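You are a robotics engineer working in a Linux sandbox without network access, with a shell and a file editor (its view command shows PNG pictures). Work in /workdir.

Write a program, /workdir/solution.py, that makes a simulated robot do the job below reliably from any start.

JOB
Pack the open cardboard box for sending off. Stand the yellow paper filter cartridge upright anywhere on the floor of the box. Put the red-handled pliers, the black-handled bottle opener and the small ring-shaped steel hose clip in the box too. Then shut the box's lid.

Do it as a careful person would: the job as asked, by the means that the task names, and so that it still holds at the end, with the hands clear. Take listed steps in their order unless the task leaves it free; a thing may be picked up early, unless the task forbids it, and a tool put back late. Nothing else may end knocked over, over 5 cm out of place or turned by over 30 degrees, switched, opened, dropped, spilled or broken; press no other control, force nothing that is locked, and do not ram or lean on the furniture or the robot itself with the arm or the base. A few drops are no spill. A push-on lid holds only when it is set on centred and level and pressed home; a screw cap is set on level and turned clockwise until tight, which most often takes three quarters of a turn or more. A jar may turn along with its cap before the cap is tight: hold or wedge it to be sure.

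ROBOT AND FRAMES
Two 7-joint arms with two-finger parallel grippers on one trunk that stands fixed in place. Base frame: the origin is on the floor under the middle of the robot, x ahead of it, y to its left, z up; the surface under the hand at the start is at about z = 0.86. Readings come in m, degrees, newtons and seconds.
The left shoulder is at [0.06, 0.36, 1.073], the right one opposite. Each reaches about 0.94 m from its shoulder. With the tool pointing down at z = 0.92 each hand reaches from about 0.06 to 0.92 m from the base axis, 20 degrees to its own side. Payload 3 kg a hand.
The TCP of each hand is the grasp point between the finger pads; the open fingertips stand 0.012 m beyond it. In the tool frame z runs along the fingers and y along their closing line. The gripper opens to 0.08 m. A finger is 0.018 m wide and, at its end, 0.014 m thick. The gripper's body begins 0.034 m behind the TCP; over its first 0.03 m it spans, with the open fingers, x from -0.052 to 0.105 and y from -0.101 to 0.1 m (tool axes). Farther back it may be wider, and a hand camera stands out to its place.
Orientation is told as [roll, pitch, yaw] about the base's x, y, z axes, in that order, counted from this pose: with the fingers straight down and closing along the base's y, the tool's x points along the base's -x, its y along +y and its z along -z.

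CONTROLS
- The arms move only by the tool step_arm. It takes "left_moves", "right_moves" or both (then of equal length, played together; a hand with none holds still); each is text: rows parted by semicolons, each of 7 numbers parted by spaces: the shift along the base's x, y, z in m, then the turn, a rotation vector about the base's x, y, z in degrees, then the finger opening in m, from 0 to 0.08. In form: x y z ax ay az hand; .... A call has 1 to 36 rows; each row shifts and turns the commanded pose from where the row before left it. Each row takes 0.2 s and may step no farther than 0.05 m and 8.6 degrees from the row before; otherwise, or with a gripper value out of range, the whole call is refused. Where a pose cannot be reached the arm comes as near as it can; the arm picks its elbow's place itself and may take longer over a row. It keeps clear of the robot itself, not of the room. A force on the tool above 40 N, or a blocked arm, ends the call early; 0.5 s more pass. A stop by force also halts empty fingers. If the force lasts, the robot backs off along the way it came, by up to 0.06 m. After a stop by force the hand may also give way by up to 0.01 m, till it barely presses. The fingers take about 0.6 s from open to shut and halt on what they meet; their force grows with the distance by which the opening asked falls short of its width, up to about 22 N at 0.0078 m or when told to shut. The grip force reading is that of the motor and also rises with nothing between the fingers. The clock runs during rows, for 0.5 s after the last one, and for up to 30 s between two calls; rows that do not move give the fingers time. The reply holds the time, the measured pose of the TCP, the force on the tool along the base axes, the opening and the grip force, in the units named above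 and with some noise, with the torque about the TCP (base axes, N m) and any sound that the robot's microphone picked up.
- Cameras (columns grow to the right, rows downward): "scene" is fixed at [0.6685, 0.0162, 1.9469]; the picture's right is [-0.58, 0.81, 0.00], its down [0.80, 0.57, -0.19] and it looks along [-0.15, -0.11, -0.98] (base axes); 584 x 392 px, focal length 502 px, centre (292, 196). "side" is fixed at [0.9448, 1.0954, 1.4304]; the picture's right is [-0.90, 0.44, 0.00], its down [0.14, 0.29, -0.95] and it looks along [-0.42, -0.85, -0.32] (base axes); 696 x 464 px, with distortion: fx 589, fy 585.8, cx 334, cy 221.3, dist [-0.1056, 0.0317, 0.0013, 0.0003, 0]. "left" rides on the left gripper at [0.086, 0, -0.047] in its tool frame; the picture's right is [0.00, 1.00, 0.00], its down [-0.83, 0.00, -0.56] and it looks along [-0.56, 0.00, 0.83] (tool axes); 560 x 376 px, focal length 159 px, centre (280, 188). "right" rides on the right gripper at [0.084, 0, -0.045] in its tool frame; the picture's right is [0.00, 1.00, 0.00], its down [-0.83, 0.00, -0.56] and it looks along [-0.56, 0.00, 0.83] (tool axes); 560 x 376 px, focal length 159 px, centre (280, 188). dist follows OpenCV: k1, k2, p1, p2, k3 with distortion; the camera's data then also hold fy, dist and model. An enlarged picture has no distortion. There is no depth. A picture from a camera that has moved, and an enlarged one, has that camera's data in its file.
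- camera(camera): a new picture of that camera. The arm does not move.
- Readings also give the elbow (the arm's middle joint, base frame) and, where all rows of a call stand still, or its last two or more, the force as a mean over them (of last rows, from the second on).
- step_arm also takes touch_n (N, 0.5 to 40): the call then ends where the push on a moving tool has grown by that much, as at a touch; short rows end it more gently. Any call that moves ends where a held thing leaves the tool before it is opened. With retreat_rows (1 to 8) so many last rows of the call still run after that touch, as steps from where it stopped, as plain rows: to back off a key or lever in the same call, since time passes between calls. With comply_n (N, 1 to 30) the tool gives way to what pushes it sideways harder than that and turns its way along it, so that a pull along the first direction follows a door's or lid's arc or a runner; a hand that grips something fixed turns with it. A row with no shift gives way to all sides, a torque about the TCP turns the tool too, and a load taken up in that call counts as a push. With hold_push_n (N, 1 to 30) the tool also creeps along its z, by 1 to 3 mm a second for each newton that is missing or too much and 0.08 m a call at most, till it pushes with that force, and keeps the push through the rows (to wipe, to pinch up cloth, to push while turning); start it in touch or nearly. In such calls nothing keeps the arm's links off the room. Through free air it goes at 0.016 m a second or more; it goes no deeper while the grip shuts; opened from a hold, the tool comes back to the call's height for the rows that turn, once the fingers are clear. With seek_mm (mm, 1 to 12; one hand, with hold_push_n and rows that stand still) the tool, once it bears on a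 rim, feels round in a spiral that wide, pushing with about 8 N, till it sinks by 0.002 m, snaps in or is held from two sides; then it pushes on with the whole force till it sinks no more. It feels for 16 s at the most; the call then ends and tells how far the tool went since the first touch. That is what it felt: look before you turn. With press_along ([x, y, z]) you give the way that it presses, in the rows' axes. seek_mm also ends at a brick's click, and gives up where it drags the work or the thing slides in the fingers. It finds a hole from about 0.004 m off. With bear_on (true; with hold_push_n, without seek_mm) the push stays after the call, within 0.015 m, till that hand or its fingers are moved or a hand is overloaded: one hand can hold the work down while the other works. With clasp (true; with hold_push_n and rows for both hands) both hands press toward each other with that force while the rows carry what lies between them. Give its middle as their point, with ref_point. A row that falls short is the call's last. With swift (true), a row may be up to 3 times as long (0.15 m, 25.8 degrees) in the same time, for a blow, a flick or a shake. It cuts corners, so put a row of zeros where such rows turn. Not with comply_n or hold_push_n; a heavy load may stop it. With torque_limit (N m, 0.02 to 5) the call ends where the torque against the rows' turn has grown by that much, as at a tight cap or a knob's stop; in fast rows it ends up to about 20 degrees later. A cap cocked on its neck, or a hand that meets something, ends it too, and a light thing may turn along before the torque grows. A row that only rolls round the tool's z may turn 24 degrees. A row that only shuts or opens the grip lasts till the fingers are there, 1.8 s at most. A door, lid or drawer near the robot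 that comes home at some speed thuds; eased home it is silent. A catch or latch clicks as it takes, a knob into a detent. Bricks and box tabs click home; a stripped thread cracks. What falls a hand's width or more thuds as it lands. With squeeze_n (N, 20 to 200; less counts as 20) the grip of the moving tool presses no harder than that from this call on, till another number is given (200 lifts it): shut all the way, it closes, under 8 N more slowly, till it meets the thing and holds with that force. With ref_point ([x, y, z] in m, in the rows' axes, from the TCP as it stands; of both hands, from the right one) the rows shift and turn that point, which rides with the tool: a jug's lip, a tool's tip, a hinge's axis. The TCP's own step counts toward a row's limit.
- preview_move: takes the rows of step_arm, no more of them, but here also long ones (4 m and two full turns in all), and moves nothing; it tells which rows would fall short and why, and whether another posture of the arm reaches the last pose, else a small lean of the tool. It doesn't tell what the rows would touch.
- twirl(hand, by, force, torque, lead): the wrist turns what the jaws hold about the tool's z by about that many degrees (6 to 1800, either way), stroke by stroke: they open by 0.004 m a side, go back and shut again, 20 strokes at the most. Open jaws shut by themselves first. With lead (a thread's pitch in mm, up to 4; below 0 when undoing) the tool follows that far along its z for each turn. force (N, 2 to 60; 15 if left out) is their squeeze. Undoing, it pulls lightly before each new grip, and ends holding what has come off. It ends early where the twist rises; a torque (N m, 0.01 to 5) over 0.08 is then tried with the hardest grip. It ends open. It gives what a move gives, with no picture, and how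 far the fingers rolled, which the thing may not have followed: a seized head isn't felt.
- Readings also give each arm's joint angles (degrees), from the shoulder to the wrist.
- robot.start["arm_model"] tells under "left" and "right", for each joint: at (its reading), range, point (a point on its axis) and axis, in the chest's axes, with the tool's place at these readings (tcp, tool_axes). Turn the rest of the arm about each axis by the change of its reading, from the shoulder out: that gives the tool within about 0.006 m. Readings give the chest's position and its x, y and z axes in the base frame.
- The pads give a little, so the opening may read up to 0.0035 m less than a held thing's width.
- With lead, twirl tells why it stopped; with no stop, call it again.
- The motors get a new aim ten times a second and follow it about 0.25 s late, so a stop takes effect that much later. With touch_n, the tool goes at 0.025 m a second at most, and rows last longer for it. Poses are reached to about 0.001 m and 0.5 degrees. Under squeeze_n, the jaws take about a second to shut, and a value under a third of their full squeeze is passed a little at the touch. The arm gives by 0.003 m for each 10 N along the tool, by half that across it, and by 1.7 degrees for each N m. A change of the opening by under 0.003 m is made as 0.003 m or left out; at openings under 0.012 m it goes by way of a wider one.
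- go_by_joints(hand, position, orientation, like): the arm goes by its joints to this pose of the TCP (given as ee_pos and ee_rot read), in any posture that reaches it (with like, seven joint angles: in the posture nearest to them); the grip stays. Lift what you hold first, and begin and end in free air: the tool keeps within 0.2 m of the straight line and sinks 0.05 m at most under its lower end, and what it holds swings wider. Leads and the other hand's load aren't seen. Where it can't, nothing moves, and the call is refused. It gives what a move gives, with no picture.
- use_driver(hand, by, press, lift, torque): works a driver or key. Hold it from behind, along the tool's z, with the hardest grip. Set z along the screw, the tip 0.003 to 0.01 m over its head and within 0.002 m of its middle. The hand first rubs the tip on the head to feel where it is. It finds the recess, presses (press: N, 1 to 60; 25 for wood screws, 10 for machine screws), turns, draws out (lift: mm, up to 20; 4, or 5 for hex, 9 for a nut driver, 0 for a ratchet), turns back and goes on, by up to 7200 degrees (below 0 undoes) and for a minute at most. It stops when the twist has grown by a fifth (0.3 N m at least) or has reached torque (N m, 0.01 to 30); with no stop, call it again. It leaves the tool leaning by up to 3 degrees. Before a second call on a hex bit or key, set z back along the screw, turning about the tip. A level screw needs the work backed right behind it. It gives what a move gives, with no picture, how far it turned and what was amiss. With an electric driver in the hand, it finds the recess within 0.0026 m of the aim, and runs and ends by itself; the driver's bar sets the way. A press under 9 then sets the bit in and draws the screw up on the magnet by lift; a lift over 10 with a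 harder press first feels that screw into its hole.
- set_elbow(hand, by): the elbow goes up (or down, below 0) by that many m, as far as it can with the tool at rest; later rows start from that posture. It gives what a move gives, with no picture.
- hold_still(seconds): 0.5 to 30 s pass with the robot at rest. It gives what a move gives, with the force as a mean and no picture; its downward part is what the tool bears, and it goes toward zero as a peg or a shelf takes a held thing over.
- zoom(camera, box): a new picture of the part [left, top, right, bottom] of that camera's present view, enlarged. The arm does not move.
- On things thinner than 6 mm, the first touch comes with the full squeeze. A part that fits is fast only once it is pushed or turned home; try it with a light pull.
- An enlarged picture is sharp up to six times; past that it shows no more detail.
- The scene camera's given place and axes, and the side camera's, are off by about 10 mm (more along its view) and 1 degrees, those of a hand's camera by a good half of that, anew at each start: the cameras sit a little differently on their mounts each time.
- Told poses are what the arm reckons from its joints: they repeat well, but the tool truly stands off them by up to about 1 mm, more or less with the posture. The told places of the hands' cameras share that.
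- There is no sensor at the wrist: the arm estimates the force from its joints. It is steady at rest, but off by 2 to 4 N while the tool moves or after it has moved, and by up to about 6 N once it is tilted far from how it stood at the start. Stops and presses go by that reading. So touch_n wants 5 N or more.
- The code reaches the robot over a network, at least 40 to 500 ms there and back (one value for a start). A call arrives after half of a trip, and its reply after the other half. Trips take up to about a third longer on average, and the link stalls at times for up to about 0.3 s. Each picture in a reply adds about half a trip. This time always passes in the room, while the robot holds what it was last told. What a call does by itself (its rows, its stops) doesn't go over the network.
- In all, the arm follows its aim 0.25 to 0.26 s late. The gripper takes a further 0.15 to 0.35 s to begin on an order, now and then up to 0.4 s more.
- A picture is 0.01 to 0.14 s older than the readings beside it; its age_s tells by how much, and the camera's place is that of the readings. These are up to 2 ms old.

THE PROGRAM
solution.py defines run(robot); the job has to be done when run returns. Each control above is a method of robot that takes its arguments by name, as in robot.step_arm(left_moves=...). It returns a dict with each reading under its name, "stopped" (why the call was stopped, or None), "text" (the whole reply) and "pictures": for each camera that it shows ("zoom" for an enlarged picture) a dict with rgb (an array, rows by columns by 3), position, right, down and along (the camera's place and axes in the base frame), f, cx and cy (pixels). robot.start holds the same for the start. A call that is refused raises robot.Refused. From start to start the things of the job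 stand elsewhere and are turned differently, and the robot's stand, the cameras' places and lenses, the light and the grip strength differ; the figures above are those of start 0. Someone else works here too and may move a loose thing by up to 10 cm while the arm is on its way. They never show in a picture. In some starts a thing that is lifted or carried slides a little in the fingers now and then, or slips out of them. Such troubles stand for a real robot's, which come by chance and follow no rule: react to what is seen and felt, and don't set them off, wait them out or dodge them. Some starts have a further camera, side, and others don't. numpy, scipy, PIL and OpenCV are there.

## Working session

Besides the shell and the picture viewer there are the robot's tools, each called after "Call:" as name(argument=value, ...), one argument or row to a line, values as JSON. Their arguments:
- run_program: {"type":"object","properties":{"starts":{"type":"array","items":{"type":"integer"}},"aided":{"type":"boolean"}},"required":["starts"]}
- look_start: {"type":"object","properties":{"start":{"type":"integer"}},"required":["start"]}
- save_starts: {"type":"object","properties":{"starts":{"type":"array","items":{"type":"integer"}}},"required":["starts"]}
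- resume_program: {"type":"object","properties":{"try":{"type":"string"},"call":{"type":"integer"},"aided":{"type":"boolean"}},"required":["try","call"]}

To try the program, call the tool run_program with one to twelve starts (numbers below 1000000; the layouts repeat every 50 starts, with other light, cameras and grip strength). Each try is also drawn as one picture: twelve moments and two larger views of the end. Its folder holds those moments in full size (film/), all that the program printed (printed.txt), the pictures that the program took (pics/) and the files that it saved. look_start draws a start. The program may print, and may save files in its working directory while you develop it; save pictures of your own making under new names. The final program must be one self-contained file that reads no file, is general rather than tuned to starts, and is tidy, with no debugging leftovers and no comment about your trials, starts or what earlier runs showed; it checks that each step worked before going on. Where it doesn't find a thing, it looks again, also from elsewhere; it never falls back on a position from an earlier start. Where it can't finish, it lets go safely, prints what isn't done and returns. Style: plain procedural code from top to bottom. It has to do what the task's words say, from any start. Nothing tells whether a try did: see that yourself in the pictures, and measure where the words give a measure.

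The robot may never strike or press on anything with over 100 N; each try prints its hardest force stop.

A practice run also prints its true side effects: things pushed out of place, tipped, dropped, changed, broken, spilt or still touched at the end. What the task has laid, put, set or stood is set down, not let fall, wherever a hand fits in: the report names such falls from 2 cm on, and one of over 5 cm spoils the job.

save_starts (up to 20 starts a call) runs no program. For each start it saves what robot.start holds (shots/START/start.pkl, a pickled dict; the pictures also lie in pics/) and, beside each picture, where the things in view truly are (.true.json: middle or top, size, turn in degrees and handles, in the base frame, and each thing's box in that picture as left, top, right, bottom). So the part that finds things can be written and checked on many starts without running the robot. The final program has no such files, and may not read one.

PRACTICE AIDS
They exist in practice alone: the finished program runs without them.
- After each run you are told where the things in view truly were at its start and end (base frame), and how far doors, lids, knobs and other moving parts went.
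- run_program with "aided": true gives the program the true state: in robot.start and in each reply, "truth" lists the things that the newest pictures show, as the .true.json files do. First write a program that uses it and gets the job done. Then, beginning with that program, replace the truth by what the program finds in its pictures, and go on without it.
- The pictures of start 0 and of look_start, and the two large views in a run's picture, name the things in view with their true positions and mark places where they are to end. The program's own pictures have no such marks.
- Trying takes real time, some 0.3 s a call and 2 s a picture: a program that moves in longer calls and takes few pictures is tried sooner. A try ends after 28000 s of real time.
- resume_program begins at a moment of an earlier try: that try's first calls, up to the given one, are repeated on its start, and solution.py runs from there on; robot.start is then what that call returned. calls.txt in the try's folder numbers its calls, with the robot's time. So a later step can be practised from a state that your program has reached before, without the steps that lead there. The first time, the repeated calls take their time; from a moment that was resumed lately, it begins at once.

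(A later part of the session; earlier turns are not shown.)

Call:
run_program(
  starts=[40,41,42,43,44,45,46,47,48,49],
)

```text
start 40: the program ran to its end; ended at 395 s after 251 calls; force stops 0; side effects: none; picture: runs/028_start40/film.png
truly, at the start (base frame, m): new filter element middle [0.46, 0.049, 0.885], turned -76.0 degrees; cardboard box top [0.572, -0.193, 0.862], turned -129.0 degrees; pliers middle [0.554, 0.468, 0.868], turned -109.0 degrees; bottle opener middle [0.534, 0.241, 0.872], turned 163.0 degrees; hose clip middle [0.67, 0.202, 0.866], turned -173.0 degrees; cardboard box lid middle [0.663, -0.266, 0.977], turned to 130.1 degrees (shut 0.0, open 170.0); cardboard box tuck flap middle [0.694, -0.288, 1.048], turned to 59.0 degrees (shut 0.0, open 100.0); cardboard box middle [0.572, -0.193, 0.891], turned -129.0 degrees; cardboard box front flap middle [0.515, -0.147, 0.89], turned to 0.0 degrees (shut 0.0, open 88.0); parts tray middle [0.75, 0.435, 0.87], turned -94.0 degrees; long extension bar middle [0.785, 0.154, 0.866], turned -174.0 degrees; 13 mm socket middle [0.82, 0.22, 0.873], turned -82.0 degrees; medium extension bar middle [0.795, 0.175, 0.866], turned 163.0 degrees; breaker bar middle [0.775, 0.146, 0.867], turned 89.0 degrees; 12 mm socket middle [0.821, 0.202, 0.873], turned -65.0 degrees; ratchet middle [0.804, 0.169, 0.871], turned -89.0 degrees
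truly, at the end (base frame, m): new filter element middle [0.628, -0.159, 0.887], turned 150.0 degrees; cardboard box top [0.572, -0.193, 0.862], turned -129.0 degrees; pliers middle [0.572, -0.191, 0.87], turned 84.0 degrees; bottle opener middle [0.525, -0.204, 0.876], turned 74.0 degrees; hose clip middle [0.558, -0.209, 0.883], turned -143.0 degrees; cardboard box lid middle [0.573, -0.194, 0.924], turned to -0.0 degrees (shut 0.0, open 170.0)
truly, parts that move: cardboard box lid turns from 0 (shut) to 170 (open) degrees: 130.1 at the start, -0 to 130.2 on the way, -0 at the end; cardboard box tuck flap turns from 0 (shut) to 100 (open) degrees: 59 at the start, 59 to 100 on the way, 100 at the end; cardboard box front flap turns from 0 (shut) to 88 (open) degrees: 0 at the start, 0 to 0 on the way, -0 at the end; ratchet drive square turns from 0 (shut) to 360 (open) degrees: -0 at the start, -0 to -0 on the way, -0 at the end; breaker bar head turns from 0 (shut) to 90 (open) degrees: -0 at the start, -0 to -0 on the way, -0 at the end; bit ratchet drive socket turns from 0 (shut) to 360 (open) degrees: 0 at the start, 0 to 0 on the way, 0 at the end; torque tester spindle turns from 0 (shut) to 12 (open) degrees: 0 at the start, 0 to 0 on the way, 0 at the end
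the pliers slipped out of the fingers
The box is packed and shut.

start 41: the program ran to its end; ended at 540 s after 333 calls; force stops 0; side effects: pliers was let fall 2 cm into its place; picture: runs/028_start41/film.png
truly, at the start (base frame, m): new filter element middle [0.481, 0.035, 0.885], turned 149.0 degrees; cardboard box top [0.632, -0.16, 0.862], turned 49.0 degrees; pliers middle [0.567, 0.299, 0.868], turned 90.0 degrees; bottle opener middle [0.658, 0.32, 0.872], turned -88.0 degrees; hose clip middle [0.64, 0.04, 0.866], turned 1.0 degrees; cardboard box lid middle [0.544, -0.084, 0.977], turned to 130.1 degrees (shut 0.0, open 170.0); cardboard box tuck flap middle [0.514, -0.06, 1.048], turned to 59.0 degrees (shut 0.0, open 100.0); cardboard box middle [0.632, -0.16, 0.891], turned 49.0 degrees; cardboard box front flap middle [0.687, -0.208, 0.89], turned to 0.0 degrees (shut 0.0, open 88.0); breaker bar head middle [0.776, 0.211, 0.866], turned to -0.0 degrees (shut 0.0, open 90.0); parts tray middle [0.75, 0.435, 0.87], turned -94.0 degrees
truly, at the end (base frame, m): new filter element middle [0.58, -0.193, 0.887], turned -48.0 degrees; cardboard box top [0.632, -0.16, 0.862], turned 49.0 degrees; pliers middle [0.633, -0.161, 0.87], turned -99.0 degrees; bottle opener middle [0.679, -0.148, 0.878], turned -107.0 degrees; hose clip middle [0.64, -0.127, 0.879], turned 178.0 degrees; cardboard box lid middle [0.63, -0.159, 0.924], turned to -0.0 degrees (shut 0.0, open 170.0)
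truly, parts that move: cardboard box lid turns from 0 (shut) to 170 (open) degrees: 130.1 at the start, -0 to 130.2 on the way, -0 at the end; cardboard box tuck flap turns from 0 (shut) to 100 (open) degrees: 59 at the start, 59 to 100 on the way, 100 at the end; cardboard box front flap turns from 0 (shut) to 88 (open) degrees: 0 at the start, 0 to 0 on the way, 0 at the end; breaker bar head turns from 0 (shut) to 90 (open) degrees: -0 at the start, -0 to -0 on the way, -0 at the end; ratchet drive square turns from 0 (shut) to 360 (open) degrees: -0 at the start, -0 to -0 on the way, -0 at the end; ratchet reversing dial turns from -25 (shut) to 25 (open) degrees: 25 at the start, 25 to 25 on the way, 25 at the end; bit ratchet drive socket turns from 0 (shut) to 360 (open) degrees: 0 at the start, 0 to 0 on the way, 0 at the end
The box is packed and shut.

start 42: the program ran to its end; ended at 395 s after 230 calls; force stops 0; side effects: none; picture: runs/028_start42/film.png
truly, at the start (base frame, m): new filter element middle [0.451, -0.061, 0.885], turned -10.0 degrees; cardboard box top [0.472, -0.323, 0.862], turned -103.0 degrees; pliers middle [0.505, 0.388, 0.868], turned 69.0 degrees; bottle opener middle [0.418, 0.18, 0.872], turned 71.0 degrees; hose clip middle [0.605, 0.05, 0.866], turned 115.0 degrees; cardboard box lid middle [0.585, -0.35, 0.977], turned to 130.1 degrees (shut 0.0, open 170.0); cardboard box tuck flap middle [0.623, -0.357, 1.048], turned to 59.0 degrees (shut 0.0, open 100.0); cardboard box front flap middle [0.401, -0.306, 0.89], turned to 0.0 degrees (shut 0.0, open 88.0); breaker bar middle [0.725, 0.096, 0.867], turned 89.0 degrees; cardboard box middle [0.472, -0.323, 0.891], turned -103.0 degrees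; long extension bar middle [0.735, 0.104, 0.866], turned -174.0 degrees; ratchet drive square middle [0.746, 0.073, 0.87], turned to -0.0 degrees (shut 0.0, open 360.0); medium extension bar middle [0.745, 0.125, 0.866], turned 163.0 degrees; ratchet middle [0.754, 0.119, 0.871], turned -89.0 degrees; short extension bar middle [0.743, 0.043, 0.867], turned 4.0 degrees; socket tin middle [0.748, 0.1, 0.869], turned -90.0 degrees
truly, at the end (base frame, m): new filter element middle [0.479, -0.386, 0.887], turned -107.0 degrees; cardboard box top [0.472, -0.323, 0.862], turned -103.0 degrees; pliers middle [0.459, -0.312, 0.87], turned -136.0 degrees; bottle opener middle [0.451, -0.28, 0.876], turned -128.0 degrees; hose clip middle [0.497, -0.303, 0.881], turned 48.0 degrees; cardboard box lid middle [0.474, -0.323, 0.924], turned to -0.0 degrees (shut 0.0, open 170.0); cardboard box tuck flap middle [0.41, -0.306, 0.905], turned to 100.0 degrees (shut 0.0, open 100.0); cardboard box front flap middle [0.401, -0.306, 0.89], turned to 0.0 degrees (shut 0.0, open 88.0); cardboard box middle [0.472, -0.323, 0.891], turned -103.0 degrees
truly, parts that move: cardboard box lid turns from 0 (shut) to 170 (open) degrees: 130.1 at the start, -0 to 130.2 on the way, -0 at the end; cardboard box tuck flap turns from 0 (shut) to 100 (open) degrees: 59 at the start, 59 to 100 on the way, 100 at the end; cardboard box front flap turns from 0 (shut) to 88 (open) degrees: 0 at the start, 0 to 0 on the way, 0 at the end; ratchet drive square turns from 0 (shut) to 360 (open) degrees: -0 at the start, -0 to -0 on the way, -0 at the end; breaker bar head turns from 0 (shut) to 90 (open) degrees: -0 at the start, -0 to -0 on the way, -0 at the end; ratchet reversing dial turns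 from -25 (shut) to 25 (open) degrees: 25 at the start, 25 to 25 on the way, 25 at the end; bit ratchet drive socket turns from 0 (shut) to 360 (open) degrees: 0 at the start, 0 to 0 on the way, 0 at the end
The box is packed and shut.

start 43: the program ran to its end; ended at 837 s after 414 calls; force stops 0; side effects: none; picture: runs/028_start43/film.png
truly, at the start (base frame, m): new filter element middle [0.564, 0.139, 0.885], turned -68.0 degrees; cardboard box top [0.625, -0.336, 0.862], turned -56.0 degrees; pliers middle [0.633, 0.332, 0.868], turned 106.0 degrees; bottle opener middle [0.676, 0.102, 0.872], turned -93.0 degrees; hose clip middle [0.503, 0.015, 0.866], turned 154.0 degrees; cardboard box lid middle [0.721, -0.27, 0.977], turned to 130.1 degrees (shut 0.0, open 170.0); cardboard box tuck flap middle [0.752, -0.247, 1.048], turned to 59.0 degrees (shut 0.0, open 100.0); cardboard box front flap middle [0.565, -0.377, 0.89], turned to 0.0 degrees (shut 0.0, open 88.0); cardboard box middle [0.625, -0.336, 0.891], turned -56.0 degrees
truly, at the end (base frame, m): new filter element middle [0.678, -0.375, 0.887], turned -114.0 degrees; cardboard box top [0.625, -0.336, 0.862], turned -56.0 degrees; pliers middle [0.625, -0.338, 0.87], turned -87.0 degrees; bottle opener middle [0.574, -0.319, 0.876], turned -72.0 degrees; hose clip middle [0.624, -0.304, 0.882], turned 115.0 degrees; cardboard box lid middle [0.626, -0.335, 0.924], turned to -0.0 degrees (shut 0.0, open 170.0); cardboard box tuck flap middle [0.571, -0.371, 0.905], turned to 100.0 degrees (shut 0.0, open 100.0); cardboard box front flap middle [0.564, -0.377, 0.89], turned to 0.0 degrees (shut 0.0, open 88.0)
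truly, parts that move: cardboard box lid turns from 0 (shut) to 170 (open) degrees: 130.1 at the start, -0 to 130.1 on the way, -0 at the end; cardboard box tuck flap turns from 0 (shut) to 100 (open) degrees: 59 at the start, 59 to 100 on the way, 100 at the end; cardboard box front flap turns from 0 (shut) to 88 (open) degrees: 0 at the start, 0 to 0 on the way, 0 at the end; breaker bar head turns from 0 (shut) to 90 (open) degrees: -0 at the start, -0 to -0 on the way, -0 at the end; ratchet drive square turns from 0 (shut) to 360 (open) degrees: -0 at the start, -0 to -0 on the way, -0 at the end; bit ratchet drive socket turns from 0 (shut) to 360 (open) degrees: 0 at the start, 0 to 0 on the way, 0 at the end
the filter slipped out of the fingers
the pliers slipped out of the fingers
the opener slipped out of the fingers
the opener slid in the fingers
the clip slipped out of the fingers
the clip slipped out of the fingers
The box is packed and shut.

start 44: the program ran to its end; ended at 527 s after 298 calls; force stops 0; side effects: pliers was let fall 2 cm into its place; picture: runs/028_start44/film.png
truly, at the start (base frame, m): new filter element middle [0.535, 0.108, 0.885], turned 74.0 degrees; cardboard box top [0.625, -0.304, 0.862], turned 41.0 degrees; pliers middle [0.479, 0.283, 0.868], turned 54.0 degrees; bottle opener middle [0.605, 0.332, 0.872], turned 78.0 degrees; hose clip middle [0.457, -0.095, 0.866], turned 106.0 degrees; cardboard box lid middle [0.548, -0.217, 0.977], turned to 130.1 degrees (shut 0.0, open 170.0); cardboard box tuck flap middle [0.521, -0.189, 1.048], turned to 59.0 degrees (shut 0.0, open 100.0); cardboard box front flap middle [0.673, -0.359, 0.89], turned to 0.0 degrees (shut 0.0, open 88.0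); cardboard box middle [0.625, -0.304, 0.891], turned 41.0 degrees; long extension bar middle [0.785, 0.054, 0.866], turned -174.0 degrees; parts tray middle [0.75, 0.335, 0.87], turned -94.0 degrees; 13 mm socket middle [0.82, 0.121, 0.873], turned -82.0 degrees; medium extension bar middle [0.795, 0.075, 0.866], turned 163.0 degrees; breaker bar middle [0.775, 0.046, 0.867], turned 89.0 degrees; 12 mm socket middle [0.821, 0.103, 0.873], turned -65.0 degrees; ratchet middle [0.804, 0.07, 0.871], turned -89.0 degrees
truly, at the end (base frame, m): new filter element middle [0.563, -0.327, 0.887], turned -97.0 degrees; pliers middle [0.628, -0.306, 0.87], turned -108.0 degrees; bottle opener middle [0.677, -0.3, 0.876], turned -117.0 degrees; hose clip middle [0.636, -0.275, 0.88], turned -137.0 degrees; cardboard box lid middle [0.624, -0.303, 0.924], turned to -0.0 degrees (shut 0.0, open 170.0)
truly, parts that move: cardboard box lid turns from 0 (shut) to 170 (open) degrees: 130.1 at the start, -0 to 130.2 on the way, -0 at the end; cardboard box tuck flap turns from 0 (shut) to 100 (open) degrees: 59 at the start, 59 to 100 on the way, 100 at the end; cardboard box front flap turns from 0 (shut) to 88 (open) degrees: 0 at the start, 0 to 0 on the way, 0 at the end; breaker bar head turns from 0 (shut) to 90 (open) degrees: -0 at the start, -0 to -0 on the way, -0 at the end; ratchet drive square turns from 0 (shut) to 360 (open) degrees: -0 at the start, -0 to -0 on the way, -0 at the end; bit ratchet drive socket turns from 0 (shut) to 360 (open) degrees: 0 at the start, 0 to 0 on the way, 0 at the end
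the filter slipped out of the fingers
the opener slipped out of the fingers
The box is packed and shut.

start 45: the program ran to its end; ended at 421 s after 256 calls; force stops 0; side effects: pliers was let fall 2 cm into its place; picture: runs/028_start45/film.png
truly, at the start (base frame, m): new filter element middle [0.4, 0.001, 0.885], turned -19.0 degrees; cardboard box top [0.513, -0.218, 0.862], turned -83.0 degrees; pliers middle [0.503, 0.377, 0.868], turned 111.0 degrees; bottle opener middle [0.447, 0.194, 0.872], turned 179.0 degrees; hose clip middle [0.558, -0.026, 0.866], turned 92.0 degrees; cardboard box lid middle [0.628, -0.204, 0.977], turned to 130.1 degrees (shut 0.0, open 170.0); cardboard box tuck flap middle [0.667, -0.197, 1.048], turned to 59.0 degrees (shut 0.0, open 100.0); cardboard box middle [0.513, -0.218, 0.891], turned -83.0 degrees; cardboard box front flap middle [0.44, -0.227, 0.89], turned to 0.0 degrees (shut 0.0, open 88.0); parts tray middle [0.7, 0.335, 0.87], turned -94.0 degrees; 13 mm socket middle [0.77, 0.121, 0.873], turned -82.0 degrees; 12 mm socket middle [0.771, 0.103, 0.873], turned -65.0 degrees; long extension bar middle [0.735, 0.054, 0.866], turned -174.0 degrees; medium extension bar middle [0.745, 0.075, 0.866], turned 163.0 degrees; 11 mm socket middle [0.771, 0.086, 0.873], turned -55.0 degrees; ratchet middle [0.754, 0.07, 0.871], turned -89.0 degrees
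truly, at the end (base frame, m): new filter element middle [0.527, -0.155, 0.887], turned -108.0 degrees; cardboard box top [0.513, -0.218, 0.862], turned -83.0 degrees; pliers middle [0.51, -0.216, 0.87], turned 129.0 degrees; bottle opener middle [0.486, -0.258, 0.876], turned 119.0 degrees; hose clip middle [0.522, -0.234, 0.882], turned -158.0 degrees; cardboard box lid middle [0.515, -0.218, 0.924], turned to -0.0 degrees (shut 0.0, open 170.0)
truly, parts that move: cardboard box lid turns from 0 (shut) to 170 (open) degrees: 130.1 at the start, -0 to 130.2 on the way, -0 at the end; cardboard box tuck flap turns from 0 (shut) to 100 (open) degrees: 59 at the start, 59 to 100 on the way, 100 at the end; cardboard box front flap turns from 0 (shut) to 88 (open) degrees: 0 at the start, 0 to 0 on the way, -0 at the end; ratchet drive square turns from 0 (shut) to 360 (open) degrees: -0 at the start, -0 to -0 on the way, -0 at the end; breaker bar head turns from 0 (shut) to 90 (open) degrees: -0 at the start, -0 to -0 on the way, -0 at the end; bit ratchet drive socket turns from 0 (shut) to 360 (open) degrees: 0 at the start, 0 to 0 on the way, 0 at the end; torque tester spindle turns from 0 (shut) to 12 (open) degrees: 0 at the start, 0 to 0 on the way, 0 at the end
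the opener slid in the fingers
The box is packed and shut.

start 46: the program ran to its end; ended at 402 s after 238 calls; force stops 0; side effects: none; picture: runs/028_start46/film.png
truly, at the start (base frame, m): new filter element middle [0.643, -0.016, 0.885], turned 84.0 degrees; cardboard box top [0.561, -0.255, 0.862], turned 112.0 degrees; pliers middle [0.47, 0.099, 0.868], turned -78.0 degrees; bottle opener middle [0.563, 0.35, 0.872], turned -56.0 degrees; hose clip middle [0.517, -0.061, 0.866], turned 22.0 degrees; cardboard box lid middle [0.453, -0.299, 0.977], turned to 130.1 degrees (shut 0.0, open 170.0); cardboard box tuck flap middle [0.418, -0.315, 1.048], turned to 59.0 degrees (shut 0.0, open 100.0); cardboard box middle [0.561, -0.255, 0.891], turned 112.0 degrees; cardboard box front flap middle [0.629, -0.227, 0.89], turned to 0.0 degrees (shut 0.0, open 88.0); breaker bar middle [0.725, 0.046, 0.867], turned 89.0 degrees; long extension bar middle [0.735, 0.054, 0.866], turned -174.0 degrees; ratchet middle [0.754, 0.07, 0.871], turned -89.0 degrees; medium extension bar middle [0.745, 0.075, 0.866], turned 163.0 degrees; socket tin lid middle [0.813, 0.05, 0.896], turned to 129.0 degrees (shut 0.0, open 129.0); 11 mm socket middle [0.771, 0.086, 0.873], turned -55.0 degrees; socket tin middle [0.748, 0.05, 0.869], turned -90.0 degrees
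truly, at the end (base frame, m): new filter element middle [0.562, -0.324, 0.887], turned 25.0 degrees; pliers middle [0.563, -0.255, 0.87], turned -35.0 degrees; bottle opener middle [0.577, -0.208, 0.876], turned -48.0 degrees; hose clip middle [0.533, -0.237, 0.88], turned -65.0 degrees; cardboard box lid middle [0.559, -0.256, 0.924], turned to -0.0 degrees (shut 0.0, open 170.0)
truly, parts that move: cardboard box lid turns from 0 (shut) to 170 (open) degrees: 130.1 at the start, -0 to 130.3 on the way, -0 at the end; cardboard box tuck flap turns from 0 (shut) to 100 (open) degrees: 59 at the start, 59 to 100 on the way, 100 at the end; cardboard box front flap turns from 0 (shut) to 88 (open) degrees: 0 at the start, 0 to 0 on the way, 0 at the end; socket tin lid turns from 0 (shut) to 129 (open) degrees: 129 at the start, 129 to 129 on the way, 129 at the end; ratchet drive square turns from 0 (shut) to 360 (open) degrees: -0 at the start, -0 to -0 on the way, -0 at the end; breaker bar head turns from 0 (shut) to 90 (open) degrees: -0 at the start, -0 to -0 on the way, -0 at the end; bit ratchet drive socket turns from 0 (shut) to 360 (open) degrees: 0 at the start, 0 to 0 on the way, 0 at the end; torque tester spindle turns from 0 (shut) to 12 (open) degrees: 0 at the start, 0 to 0 on the way, 0 at the end
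The box is packed and shut.

start 47: the program ran to its end; ended at 362 s after 171 calls; force stops 0; side effects: none; picture: runs/028_start47/film.png
truly, at the start (base frame, m): new filter element middle [0.703, 0.086, 0.885], turned -88.0 degrees; cardboard box top [0.662, -0.203, 0.862], turned 71.0 degrees; pliers middle [0.559, 0.44, 0.868], turned 101.0 degrees; bottle opener middle [0.558, 0.199, 0.872], turned -9.0 degrees; hose clip middle [0.609, 0.063, 0.866], turned 140.0 degrees; cardboard box lid middle [0.552, -0.166, 0.977], turned to 130.1 degrees (shut 0.0, open 170.0); cardboard box tuck flap middle [0.515, -0.155, 1.048], turned to 59.0 degrees (shut 0.0, open 100.0); cardboard box middle [0.662, -0.203, 0.891], turned 71.0 degrees; cardboard box front flap middle [0.731, -0.226, 0.89], turned to 0.0 degrees (shut 0.0, open 88.0)
truly, at the end (base frame, m): new filter element middle [0.624, -0.256, 0.887], turned 108.0 degrees; cardboard box top [0.662, -0.203, 0.862], turned 71.0 degrees; pliers middle [0.548, 0.082, 0.868], turned 90.0 degrees; bottle opener middle [0.558, 0.199, 0.872], turned -9.0 degrees; hose clip middle [0.609, 0.063, 0.866], turned 140.0 degrees; cardboard box lid middle [0.552, -0.166, 0.977], turned to 130.2 degrees (shut 0.0, open 170.0)
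truly, parts that move: cardboard box lid turns from 0 (shut) to 170 (open) degrees: 130.1 at the start, 130.1 to 130.2 on the way, 130.2 at the end; cardboard box tuck flap turns from 0 (shut) to 100 (open) degrees: 59 at the start, 59 to 59 on the way, 59 at the end; cardboard box front flap turns from 0 (shut) to 88 (open) degrees: 0 at the start, 0 to 0 on the way, 0 at the end; breaker bar head turns from 0 (shut) to 90 (open) degrees: -0 at the start, -0 to -0 on the way, -0 at the end; ratchet reversing dial turns from -25 (shut) to 25 (open) degrees: 25 at the start, 25 to 25 on the way, 25 at the end; ratchet drive square turns from 0 (shut) to 360 (open) degrees: -0 at the start, -0 to -0 on the way, -0 at the end; bit ratchet drive socket turns from 0 (shut) to 360 (open) degrees: 0 at the start, 0 to 0 on the way, 0 at the end
the filter slipped out of the fingers
the filter slipped out of the fingers
no hand has room to move the pliers
no hand has room to move the pliers
no hand has room to move the pliers
no hand has room to move the pliers
no hand has room to move the pliers
no hand has room to move the pliers
no hand has room to move the pliers
Stopped: no hand has room to move the pliers. Not packed: pliers, opener, clip. The lid is not shut.

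start 48: the program ran to its end; ended at 501 s after 312 calls; force stops 0; side effects: pliers was let fall 2 cm into its place; picture: runs/028_start48/film.png
truly, at the start (base frame, m): new filter element middle [0.603, 0.033, 0.885], turned 26.0 degrees; cardboard box top [0.582, -0.222, 0.862], turned 10.0 degrees; pliers middle [0.602, 0.154, 0.868], turned -131.0 degrees; bottle opener middle [0.734, 0.196, 0.872], turned -110.0 degrees; hose clip middle [0.741, 0.03, 0.866], turned 15.0 degrees; cardboard box lid middle [0.562, -0.107, 0.977], turned to 130.1 degrees (shut 0.0, open 170.0); cardboard box tuck flap middle [0.554, -0.07, 1.048], turned to 59.0 degrees (shut 0.0, open 100.0); cardboard box front flap middle [0.595, -0.294, 0.89], turned to 0.0 degrees (shut 0.0, open 88.0); cardboard box middle [0.582, -0.222, 0.891], turned 10.0 degrees
truly, at the end (base frame, m): new filter element middle [0.518, -0.211, 0.887], turned -165.0 degrees; cardboard box top [0.582, -0.222, 0.862], turned 10.0 degrees; pliers middle [0.583, -0.223, 0.87], turned -138.0 degrees; bottle opener middle [0.63, -0.242, 0.876], turned -145.0 degrees; hose clip middle [0.609, -0.214, 0.882], turned 33.0 degrees; cardboard box lid middle [0.582, -0.22, 0.924], turned to -0.0 degrees (shut 0.0, open 170.0)
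truly, parts that move: cardboard box lid turns from 0 (shut) to 170 (open) degrees: 130.1 at the start, -0 to 130.3 on the way, -0 at the end; cardboard box tuck flap turns from 0 (shut) to 100 (open) degrees: 59 at the start, 59 to 100 on the way, 100 at the end; cardboard box front flap turns from 0 (shut) to 88 (open) degrees: 0 at the start, 0 to 0 on the way, 0 at the end; breaker bar head turns from 0 (shut) to 90 (open) degrees: -0 at the start, -0 to -0 on the way, -0 at the end; ratchet reversing dial turns from -25 (shut) to 25 (open) degrees: 25 at the start, 25 to 25 on the way, 25 at the end; ratchet drive square turns from 0 (shut) to 360 (open) degrees: -0 at the start, -0 to -0 on the way, -0 at the end; bit ratchet drive socket turns from 0 (shut) to 360 (open) degrees: 0 at the start, 0 to 0 on the way, 0 at the end
the grip on the opener failed
The box is packed and shut.

start 49: the program ran to its end; ended at 431 s after 255 calls; force stops 0; side effects: none; picture: runs/028_start49/film.png
truly, at the start (base frame, m): new filter element middle [0.553, 0.115, 0.885], turned 81.0 degrees; cardboard box top [0.601, -0.267, 0.862], turned -33.0 degrees; pliers middle [0.494, 0.267, 0.868], turned -57.0 degrees; bottle opener middle [0.636, 0.236, 0.872], turned -110.0 degrees; hose clip middle [0.621, 0.038, 0.866], turned -73.0 degrees; cardboard box lid middle [0.664, -0.17, 0.977], turned to 130.1 degrees (shut 0.0, open 170.0); cardboard box tuck flap middle [0.684, -0.136, 1.048], turned to 59.0 degrees (shut 0.0, open 100.0); cardboard box front flap middle [0.561, -0.328, 0.89], turned to 0.0 degrees (shut 0.0, open 88.0); cardboard box middle [0.601, -0.267, 0.891], turned -33.0 degrees
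truly, at the end (base frame, m): new filter element middle [0.561, -0.215, 0.887], turned 55.0 degrees; cardboard box top [0.601, -0.267, 0.862], turned -33.0 degrees; pliers middle [0.6, -0.267, 0.87], turned 180.0 degrees; bottle opener middle [0.62, -0.315, 0.876], turned 167.0 degrees; hose clip middle [0.627, -0.272, 0.882], turned -66.0 degrees; cardboard box lid middle [0.602, -0.265, 0.924], turned to -0.0 degrees (shut 0.0, open 170.0)
truly, parts that move: cardboard box lid turns from 0 (shut) to 170 (open) degrees: 130.1 at the start, -0 to 130.2 on the way, -0 at the end; cardboard box tuck flap turns from 0 (shut) to 100 (open) degrees: 59 at the start, 59 to 100 on the way, 100 at the end; cardboard box front flap turns from 0 (shut) to 88 (open) degrees: 0 at the start, 0 to 0.1 on the way, 0.1 at the end; breaker bar head turns from 0 (shut) to 90 (open) degrees: -0 at the start, -0 to -0 on the way, -0 at the end; ratchet drive square turns from 0 (shut) to 360 (open) degrees: -0 at the start, -0 to -0 on the way, -0 at the end; bit ratchet drive socket turns from 0 (shut) to 360 (open) degrees: 0 at the start, 0 to 0 on the way, 0 at the end; ratchet reversing dial turns from -25 (shut) to 25 (open) degrees: 25 at the start, 25 to 25 on the way, 25 at the end
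The box is packed and shut.
```

```bash
cd /workdir && md5sum solution.py && diff -rq src dev/src_027; cp solution.py dev/solution_028.py; cat runs/028_start47/printed.txt; tail -40 runs/028_start47/calls.txt | tr '\n' ';'; ls runs/028_start47/pics | grep png | tail -22 | tr '\n' ' '
```

```text
c21a0809adb48524d9f315efe5c7fd1d  solution.py
the filter slipped out of the fingers
the filter slipped out of the fingers
no hand has room to move the pliers
no hand has room to move the pliers
no hand has room to move the pliers
no hand has room to move the pliers
no hand has room to move the pliers
no hand has room to move the pliers
no hand has room to move the pliers
Stopped: no hand has room to move the pliers. Not packed: pliers, opener, clip. The lid is not shut.
132 278.4 s zoom;133 280.6 s preview_move;134 284.9 s step_arm;135 285.4 s preview_move;136 289.9 s step_arm;137 290.3 s camera;138 290.9 s zoom;139 291.5 s zoom;140 292.1 s zoom;141 292.8 s zoom;142 293.8 s preview_move;143 298.7 s step_arm;144 299.1 s zoom;145 300.3 s preview_move;146 302.8 s step_arm;147 303.2 s zoom;148 304.4 s preview_move;149 306.7 s step_arm;150 308.8 s step_arm;151 309.2 s preview_move;152 311.2 s step_arm;153 312.4 s preview_move;154 318.1 s step_arm;155 318.6 s preview_move;156 319.7 s step_arm;157 320.1 s preview_move;158 323.3 s step_arm;159 323.8 s preview_move;160 325.7 s step_arm;161 327.4 s step_arm;162 328.9 s step_arm;163 329.3 s preview_move;164 331.2 s step_arm;165 333.2 s preview_move;166 338.1 s step_arm;167 338.7 s preview_move;168 345.2 s step_arm;169 345.6 s zoom;170 355.1 s preview_move;171 361.6 s step_arm;060_zoom.png 064_zoom.png 068_zoom.png 074_zoom.png 081_zoom.png 084_zoom.png 098_zoom.png 105_zoom.png 108_zoom.png 122_zoom.png 128_zoom.png 131_zoom.png 143_right.png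 157_zoom.png 163_left.png 164_zoom.png 165_zoom.png 166_zoom.png 167_zoom.png 170_zoom.png 173_zoom.png 198_zoom.png 
```

View /workdir/runs/028_start47/film.png

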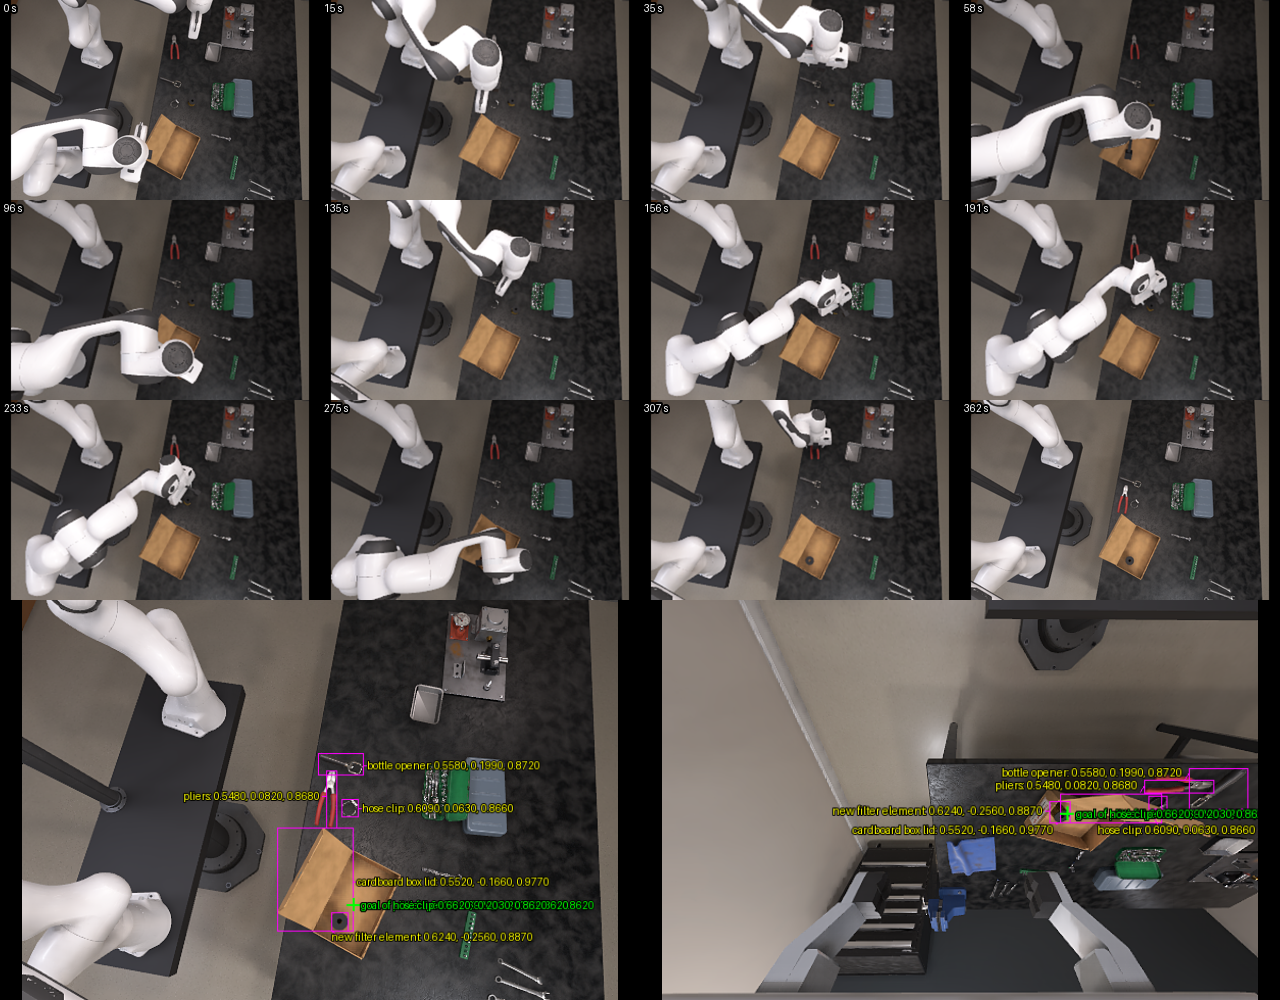

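```bash
cd /workdir && md5sum solution.py && wc -l solution.py src/* && cat src/e_plans.py
```

```text
c21a0809adb48524d9f315efe5c7fd1d  solution.py
  1743 solution.py
   111 src/a_head.py
   135 src/b_pictures.py
   412 src/c_finding.py
   177 src/d_room.py
   217 src/e_plans.py
   197 src/f_moves.py
   235 src/g_survey.py
   259 src/h_job.py
  3486 total

# ---------------------------------------------------------------- choosing grips and places

HOVER, NEAR = 0.07, 0.035
OPEN, SHUT, PLAY = 0.08, 0.0, 0.006
DETOUR = 1.5
# Ways in to a grip: how much flatter than the tool's axis, and from how far. A leaning hand can pass under the lid.
APPROACHES = [(1, 0.035), (1, 0.105), (2, 0.105)]
ROUND = ('filter', 'clip')


def make_grip(x, z, width, cost, flip=0, pitch=0):
    """A way to hold a thing: the tool's pose in the thing's frame, and the width between the pads."""
    deeper = max(0, 0.012 * (np.cos(np.radians(pitch)) - 1) + 0.009 * abs(np.sin(np.radians(pitch))))
    return {'pose': (np.array([x, 0, z + deeper]), tool_axes(flip) @ turn(Y, pitch)), 'width': width,
            'cost': cost + min(abs(pitch), 45) / 80, 'packs': cost == 0}


def bar_grips(z, spots):
    return [make_grip(x, z, width, cost + 0.2 * (pitch != 0), flip, pitch)
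            for x, width, cost in spots for flip in (0, 180) for pitch in (0, 28, -28, 42, -42)]


RIGHTING = [make_grip(0, 0.036, 0.044, 0.2, 0, pitch) for pitch in (38, -38)]
GRIPS = {'filter': [make_grip(0, 0.044, 0.044, 0, 0, pitch) for pitch in (0, 25, -25)] + RIGHTING
                   + [make_grip(0, 0.025, 0.044, 2, 0, pitch) for pitch in (90, -90)],
         'pliers': bar_grips(0.0135, [(0.003, 0.048, 0), (-0.007, 0.05, 0.5)]),
         'opener': bar_grips(0.015, [(-0.013, 0.021, 0), (-0.028, 0.022, 0.6), (0.002, 0.018, 0.6)]),
         'clip': [make_grip(0, 0.015, 0.045, 0.2 * (abs(pitch) > 30), 0, pitch)
                  for pitch in (0, 28, -28, 31, -31, 42, -42)]}

# Where each thing goes (x, y, yaw and roll in the box's frame; or the mirror image), and how far it may stray.
SLOTS = {'filter': (0.063, 0.022, 0, 0, 0.008), 'pliers': (0.002, -0.007, -31, 6, 0.02),
         'opener': (-0.041, -0.027, -18, 2, 0.03), 'clip': (-0.028, 0.012, 0, 0, 0.06)}


def has_fallen(thing):
    """Whether the filter lies on its side, or the clip stands on its edge."""
    return thing['lying'] == (thing['name'] == 'filter')


def like_frames(thing):
    """The frames in which a thing may be taken, with costs for touching the clip's screw or upending the filter."""
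    name, frame = thing['name'], thing_frame(thing)
    spins = [0] if name not in ROUND else range(0, 360, 180 if has_fallen(thing) else 12)
    frames = [(compose(frame, (np.zeros(3), turn(Z, spin))), 0.8 * (name == 'clip' and abs(wrap(spin, 180)) > 25))
              for spin in spins]
    if name == 'filter' and thing['lying']:
        frames += [(compose(other, (FILTER_HEIGHT * Z, turn(Y, 180))), 10) for other, _ in frames]
    return frames


def backed(pose, distance):
    return shifted(pose, -distance * pose[1][:, 2])


def cheapest(options, extra):
    """Of (cost, option) pairs, the one that is cheapest with an extra cost, which is worked out only as needed."""
    best = (BARRED, None)
    for cost, option in sorted(options, key=lambda pair: pair[0]):
        if cost >= best[0]:
            break
        best = min(best, (cost + extra(option), option), key=lambda pair: pair[0])
    return best


def pick_gap(world, hand, pick, points):
    """The room that the fingers have to shut, and the arm on its way down; the search ends where there is none."""
    shifts = np.vstack([spaced(np.zeros(3), pick['hover'][0] - pick['pose'][0], 0.015),
                        pick['hover'][0] - pick['pose'][0] + np.outer([0.03, 0.06, 0.1, 0.14], Z)])
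    between = block((-0.009, 0.009), pick['opening'] * np.array([-0.5, 0.5]), (-0.034, 0.012))
    least = gap(moved(pick['pose'], [between]), points)
    for shift in shifts:
        if least < 0.001:
            break
        least = min(least, arm_gap(world, hand, shifted(pick['pose'], shift), pick['opening'], points))
    return least


def best_pick(world, hand, thing, grip, points):
    """The cost of taking a thing by a grip, and how: the opening, the pose and two poses on the way to it."""
    def extra(pick):
        least = pick_gap(world, hand, pick, points)
        return 3 * crowding(least, 0.015) if least > 0.003 else BARRED

    options = []
    width = grip['width'] + 2 * PLIERS_PIVOT[0] * np.radians(thing.get('spread', 0))
    for frame, spin_cost in like_frames(thing):
        pose = compose(frame, grip['pose'])
        for flatten, beyond in APPROACHES[:1 if pose[1][2, 2] < -0.95 else None]:
            back = -pose[1][:, 2] * [flatten, flatten, 1]
            back /= np.linalg.norm(back)
            near = NEAR * (1 + (thing['name'] == 'filter' and thing['lying'])) / max(back[2], 0.5)
            way = {'hover': shifted(pose, (near + beyond) * back), 'near': shifted(pose, near * back), 'pose': pose}
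            cost = (grip['cost'] + spin_cost + 0.3 * flatten * (beyond > HOVER)
                    + max(strain(world, hand, way[key]) for key in ('hover', 'pose')))
            options += [(cost + narrow, dict(way, opening=min(width + play, OPEN)))
                        for play, narrow in ((0.034, 0), (0.016, 0.4))]
    return cheapest(options, extra)


def best_packing(world, hand, name, grip, first=None):
    """The cost, the tool's pose and the spot for putting a held thing in the box, near a first spot if given.

    A spot is the thing's x, y and yaw in the box, and its lift and roll when it is let go: the
    gripper's body is longer than the box is wide, so it has to stay above the rim and off the lid.
    """
    box, side = world['box'], world['side']
    everything = obstacles(world, name)
    tall = obstacles(world, name, ['filter'])
    flat = obstacles(world, name, ['pliers', 'opener', 'clip'], False)
    slot_x, slot_y, slot_yaw, slot_roll, stray = SLOTS[name]

    def frames(spot):
        lying = compose(box_frame(box), (np.array([spot[0], spot[1], FLOOR]), turn(Z, spot[2])))
        held = lying if name == 'filter' else compose(lying, (spot[3] * Z, turn(X, spot[4])))
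        return lying, compose(held, grip['pose'])

    def effort(spot):
        lying, pose = frames(spot)
        off_slot = np.hypot(spot[0] - side * slot_x, spot[1] - slot_y)
        return (max(strain(world, hand, pose), strain(world, hand, shifted(pose, HOVER * Z)))
                + (off_slot / stray) ** 2 + 10 * BARRED * (not over_box(box, lying[0], 0.02))
                + (name != 'filter') * (10 * abs(spot[3]) + (spot[4] / 25) ** 2))

    def tightness(spot):
        lying, pose = frames(spot)
        outline = thing_prisms(name, lying)
        overlap = np.clip(1 - gap(outline[:1], flat) / 0.005, 0, 3)
        fall = {'filter': 0, 'clip': spot[3] - 0.002 * overlap}.get(name, spot[3])
        return (1.5 * crowding(gap(finger_prisms(pose, grip['width'] + PLAY), everything), 0.008)
                + 2.5 * crowding(gap(moved(pose, HAND), everything), 0.006)
                + 2 * crowding(gap(link_prisms(world, hand, pose), tall), 0.015)
                + 2 * crowding(gap(outline, tall), 0.009 if name == 'pliers' else 0.012)
                + (0.02 if name == 'clip' else 0.5) * overlap + (max(0, fall - 0.0205) / 0.003) ** 2)

    if first is None:
        yaws = range(0, 360, 15) if name in ROUND else [90 + side * (slot_yaw - 90)]
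        spots = [(side * slot_x, slot_y - nearer, yaw, 0.025 if name == 'clip' else 0.022, side * slot_roll)
                 for nearer in (0, stray / 2) for yaw in yaws]
        options = [(effort(spot), spot) for spot in spots]
        first = cheapest(options, tightness)[1] or min(options)[1]
        if effort(first) >= BARRED:
            return BARRED, None, None
    spot, fit = polish(lambda trial: effort(trial) + tightness(trial), first, [0.003, 0.002, 2, 0.001, 1], 200)
    return -fit, frames(spot)[1], tuple(spot)


def best_set_down(world, plan):
    """The cost and the tool's pose for setting a held thing on free bench, from where it can be packed."""
    name, hand, grip = plan['name'], plan['hand'], plan['grip']
    points = obstacles(world, name)
    lying = name == 'filter' and grip['pose'][1][2, 2] > -0.5
    outline = thing_points({'name': name, 'at': np.zeros(3), 'yaw': 0, 'lying': False})[::7]
    sequels = [(0, packer, other) for packer in SIDE for other in RIGHTING] if lying else plan['packings']
    options = []
    for x, y, yaw in lattice(np.arange(0.51, 0.7, 0.03), np.arange(-0.15, 0.31, 0.03), range(0, 360, 30)):
        thing = {'name': name, 'at': np.array([x, y, BENCH]), 'yaw': yaw, 'lying': lying}
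        room = bench_room(world, placed((thing['at'], turn(Z, yaw)), outline)).min()
        pose = compose(thing_frame(thing), grip['pose'])
        if room < 0.008 or strain(world, hand, pose) >= BARRED:
            continue
        cost = strain(world, hand, shifted(pose, HOVER * Z)) + 2 * crowding(room, 0.045)
        for packing, packer, other in sequels:
            facing = bearing(thing['at'] - world['shoulder'][packer]) if name in ROUND and not lying else yaw
            later = compose(thing_frame(dict(thing, yaw=facing)), other['pose'])
            onward = min(packing + 2 * strain(world, packer, backed(later, HOVER)), 10)
            options.append((cost + onward + other['cost'], (pose, packer, later)))

    def extra(option):
        pose, packer, later = option
        mine = min(arm_gap(world, hand, shifted(pose, up * Z), grip['width'] + 0.02, points) for up in (0, 0.05, 0.1))
        return 2 * crowding(mine, 0.02) + min(2 * crowding(arm_gap(world, packer, later, 0.07, points), 0.025), 10)

    cost, option = cheapest(options, extra)
    return cost, option and option[0]


def bench_room(world, points):
    """How far the points are from anything but bare bench."""
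    cells = np.round((points[:, :2] - SHARED_AREA[::2]) / ROOM_CELL).astype(int)
    return world['room'][tuple(np.clip(cells, 0, np.array(world['room'].shape) - 1).T)]


def plan_move(world, thing, detour):
    """The hand, grip and pose to take a thing by, and whether it goes straight to the box.

    The detour is the cost of setting it down on the way.
    """
    name = thing['name']
    points = obstacles(world, name)
    packings, plans = [], []
    for hand, grip in itertools.product(SIDE, GRIPS[name]):
        packing, _, spot = best_packing(world, hand, name, grip) if grip['packs'] else (BARRED, None, None)
        packings += [(packing, hand, grip)] * int(packing < BARRED)
        cost, pick = best_pick(world, hand, thing, grip, points)
        if pick:
            plans.append((cost, packing, dict(pick, hand=hand, grip=grip, spot=spot)))
    indirect = detour + min([BARRED] + [packing for packing, _, _ in packings])
    cost, packing, plan = min(plans, key=lambda plan: plan[0] + min(plan[1], indirect), default=(BARRED, BARRED, None))
    if cost + min(packing, indirect) >= BARRED:
        world['unreached'].clear()
        raise Failed(f'no hand has room to move the {name}')
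    return dict(plan, name=name, lying=thing['lying'], packings=packings, direct=packing < indirect,
                cost=cost + min(packing, indirect))


def move_cost(world, name):
    try:
        return plan_move(world, world['things'][name], DETOUR)['cost']
    except (Failed, KeyError):
        return BARRED


def choose_side(world):
    """The end of the box for the filter with which the filter and the pliers are easiest to pack."""
    return min((1, -1), key=lambda side: sum(move_cost(dict(world, side=side), name) for name in ('filter', 'pliers')))
```

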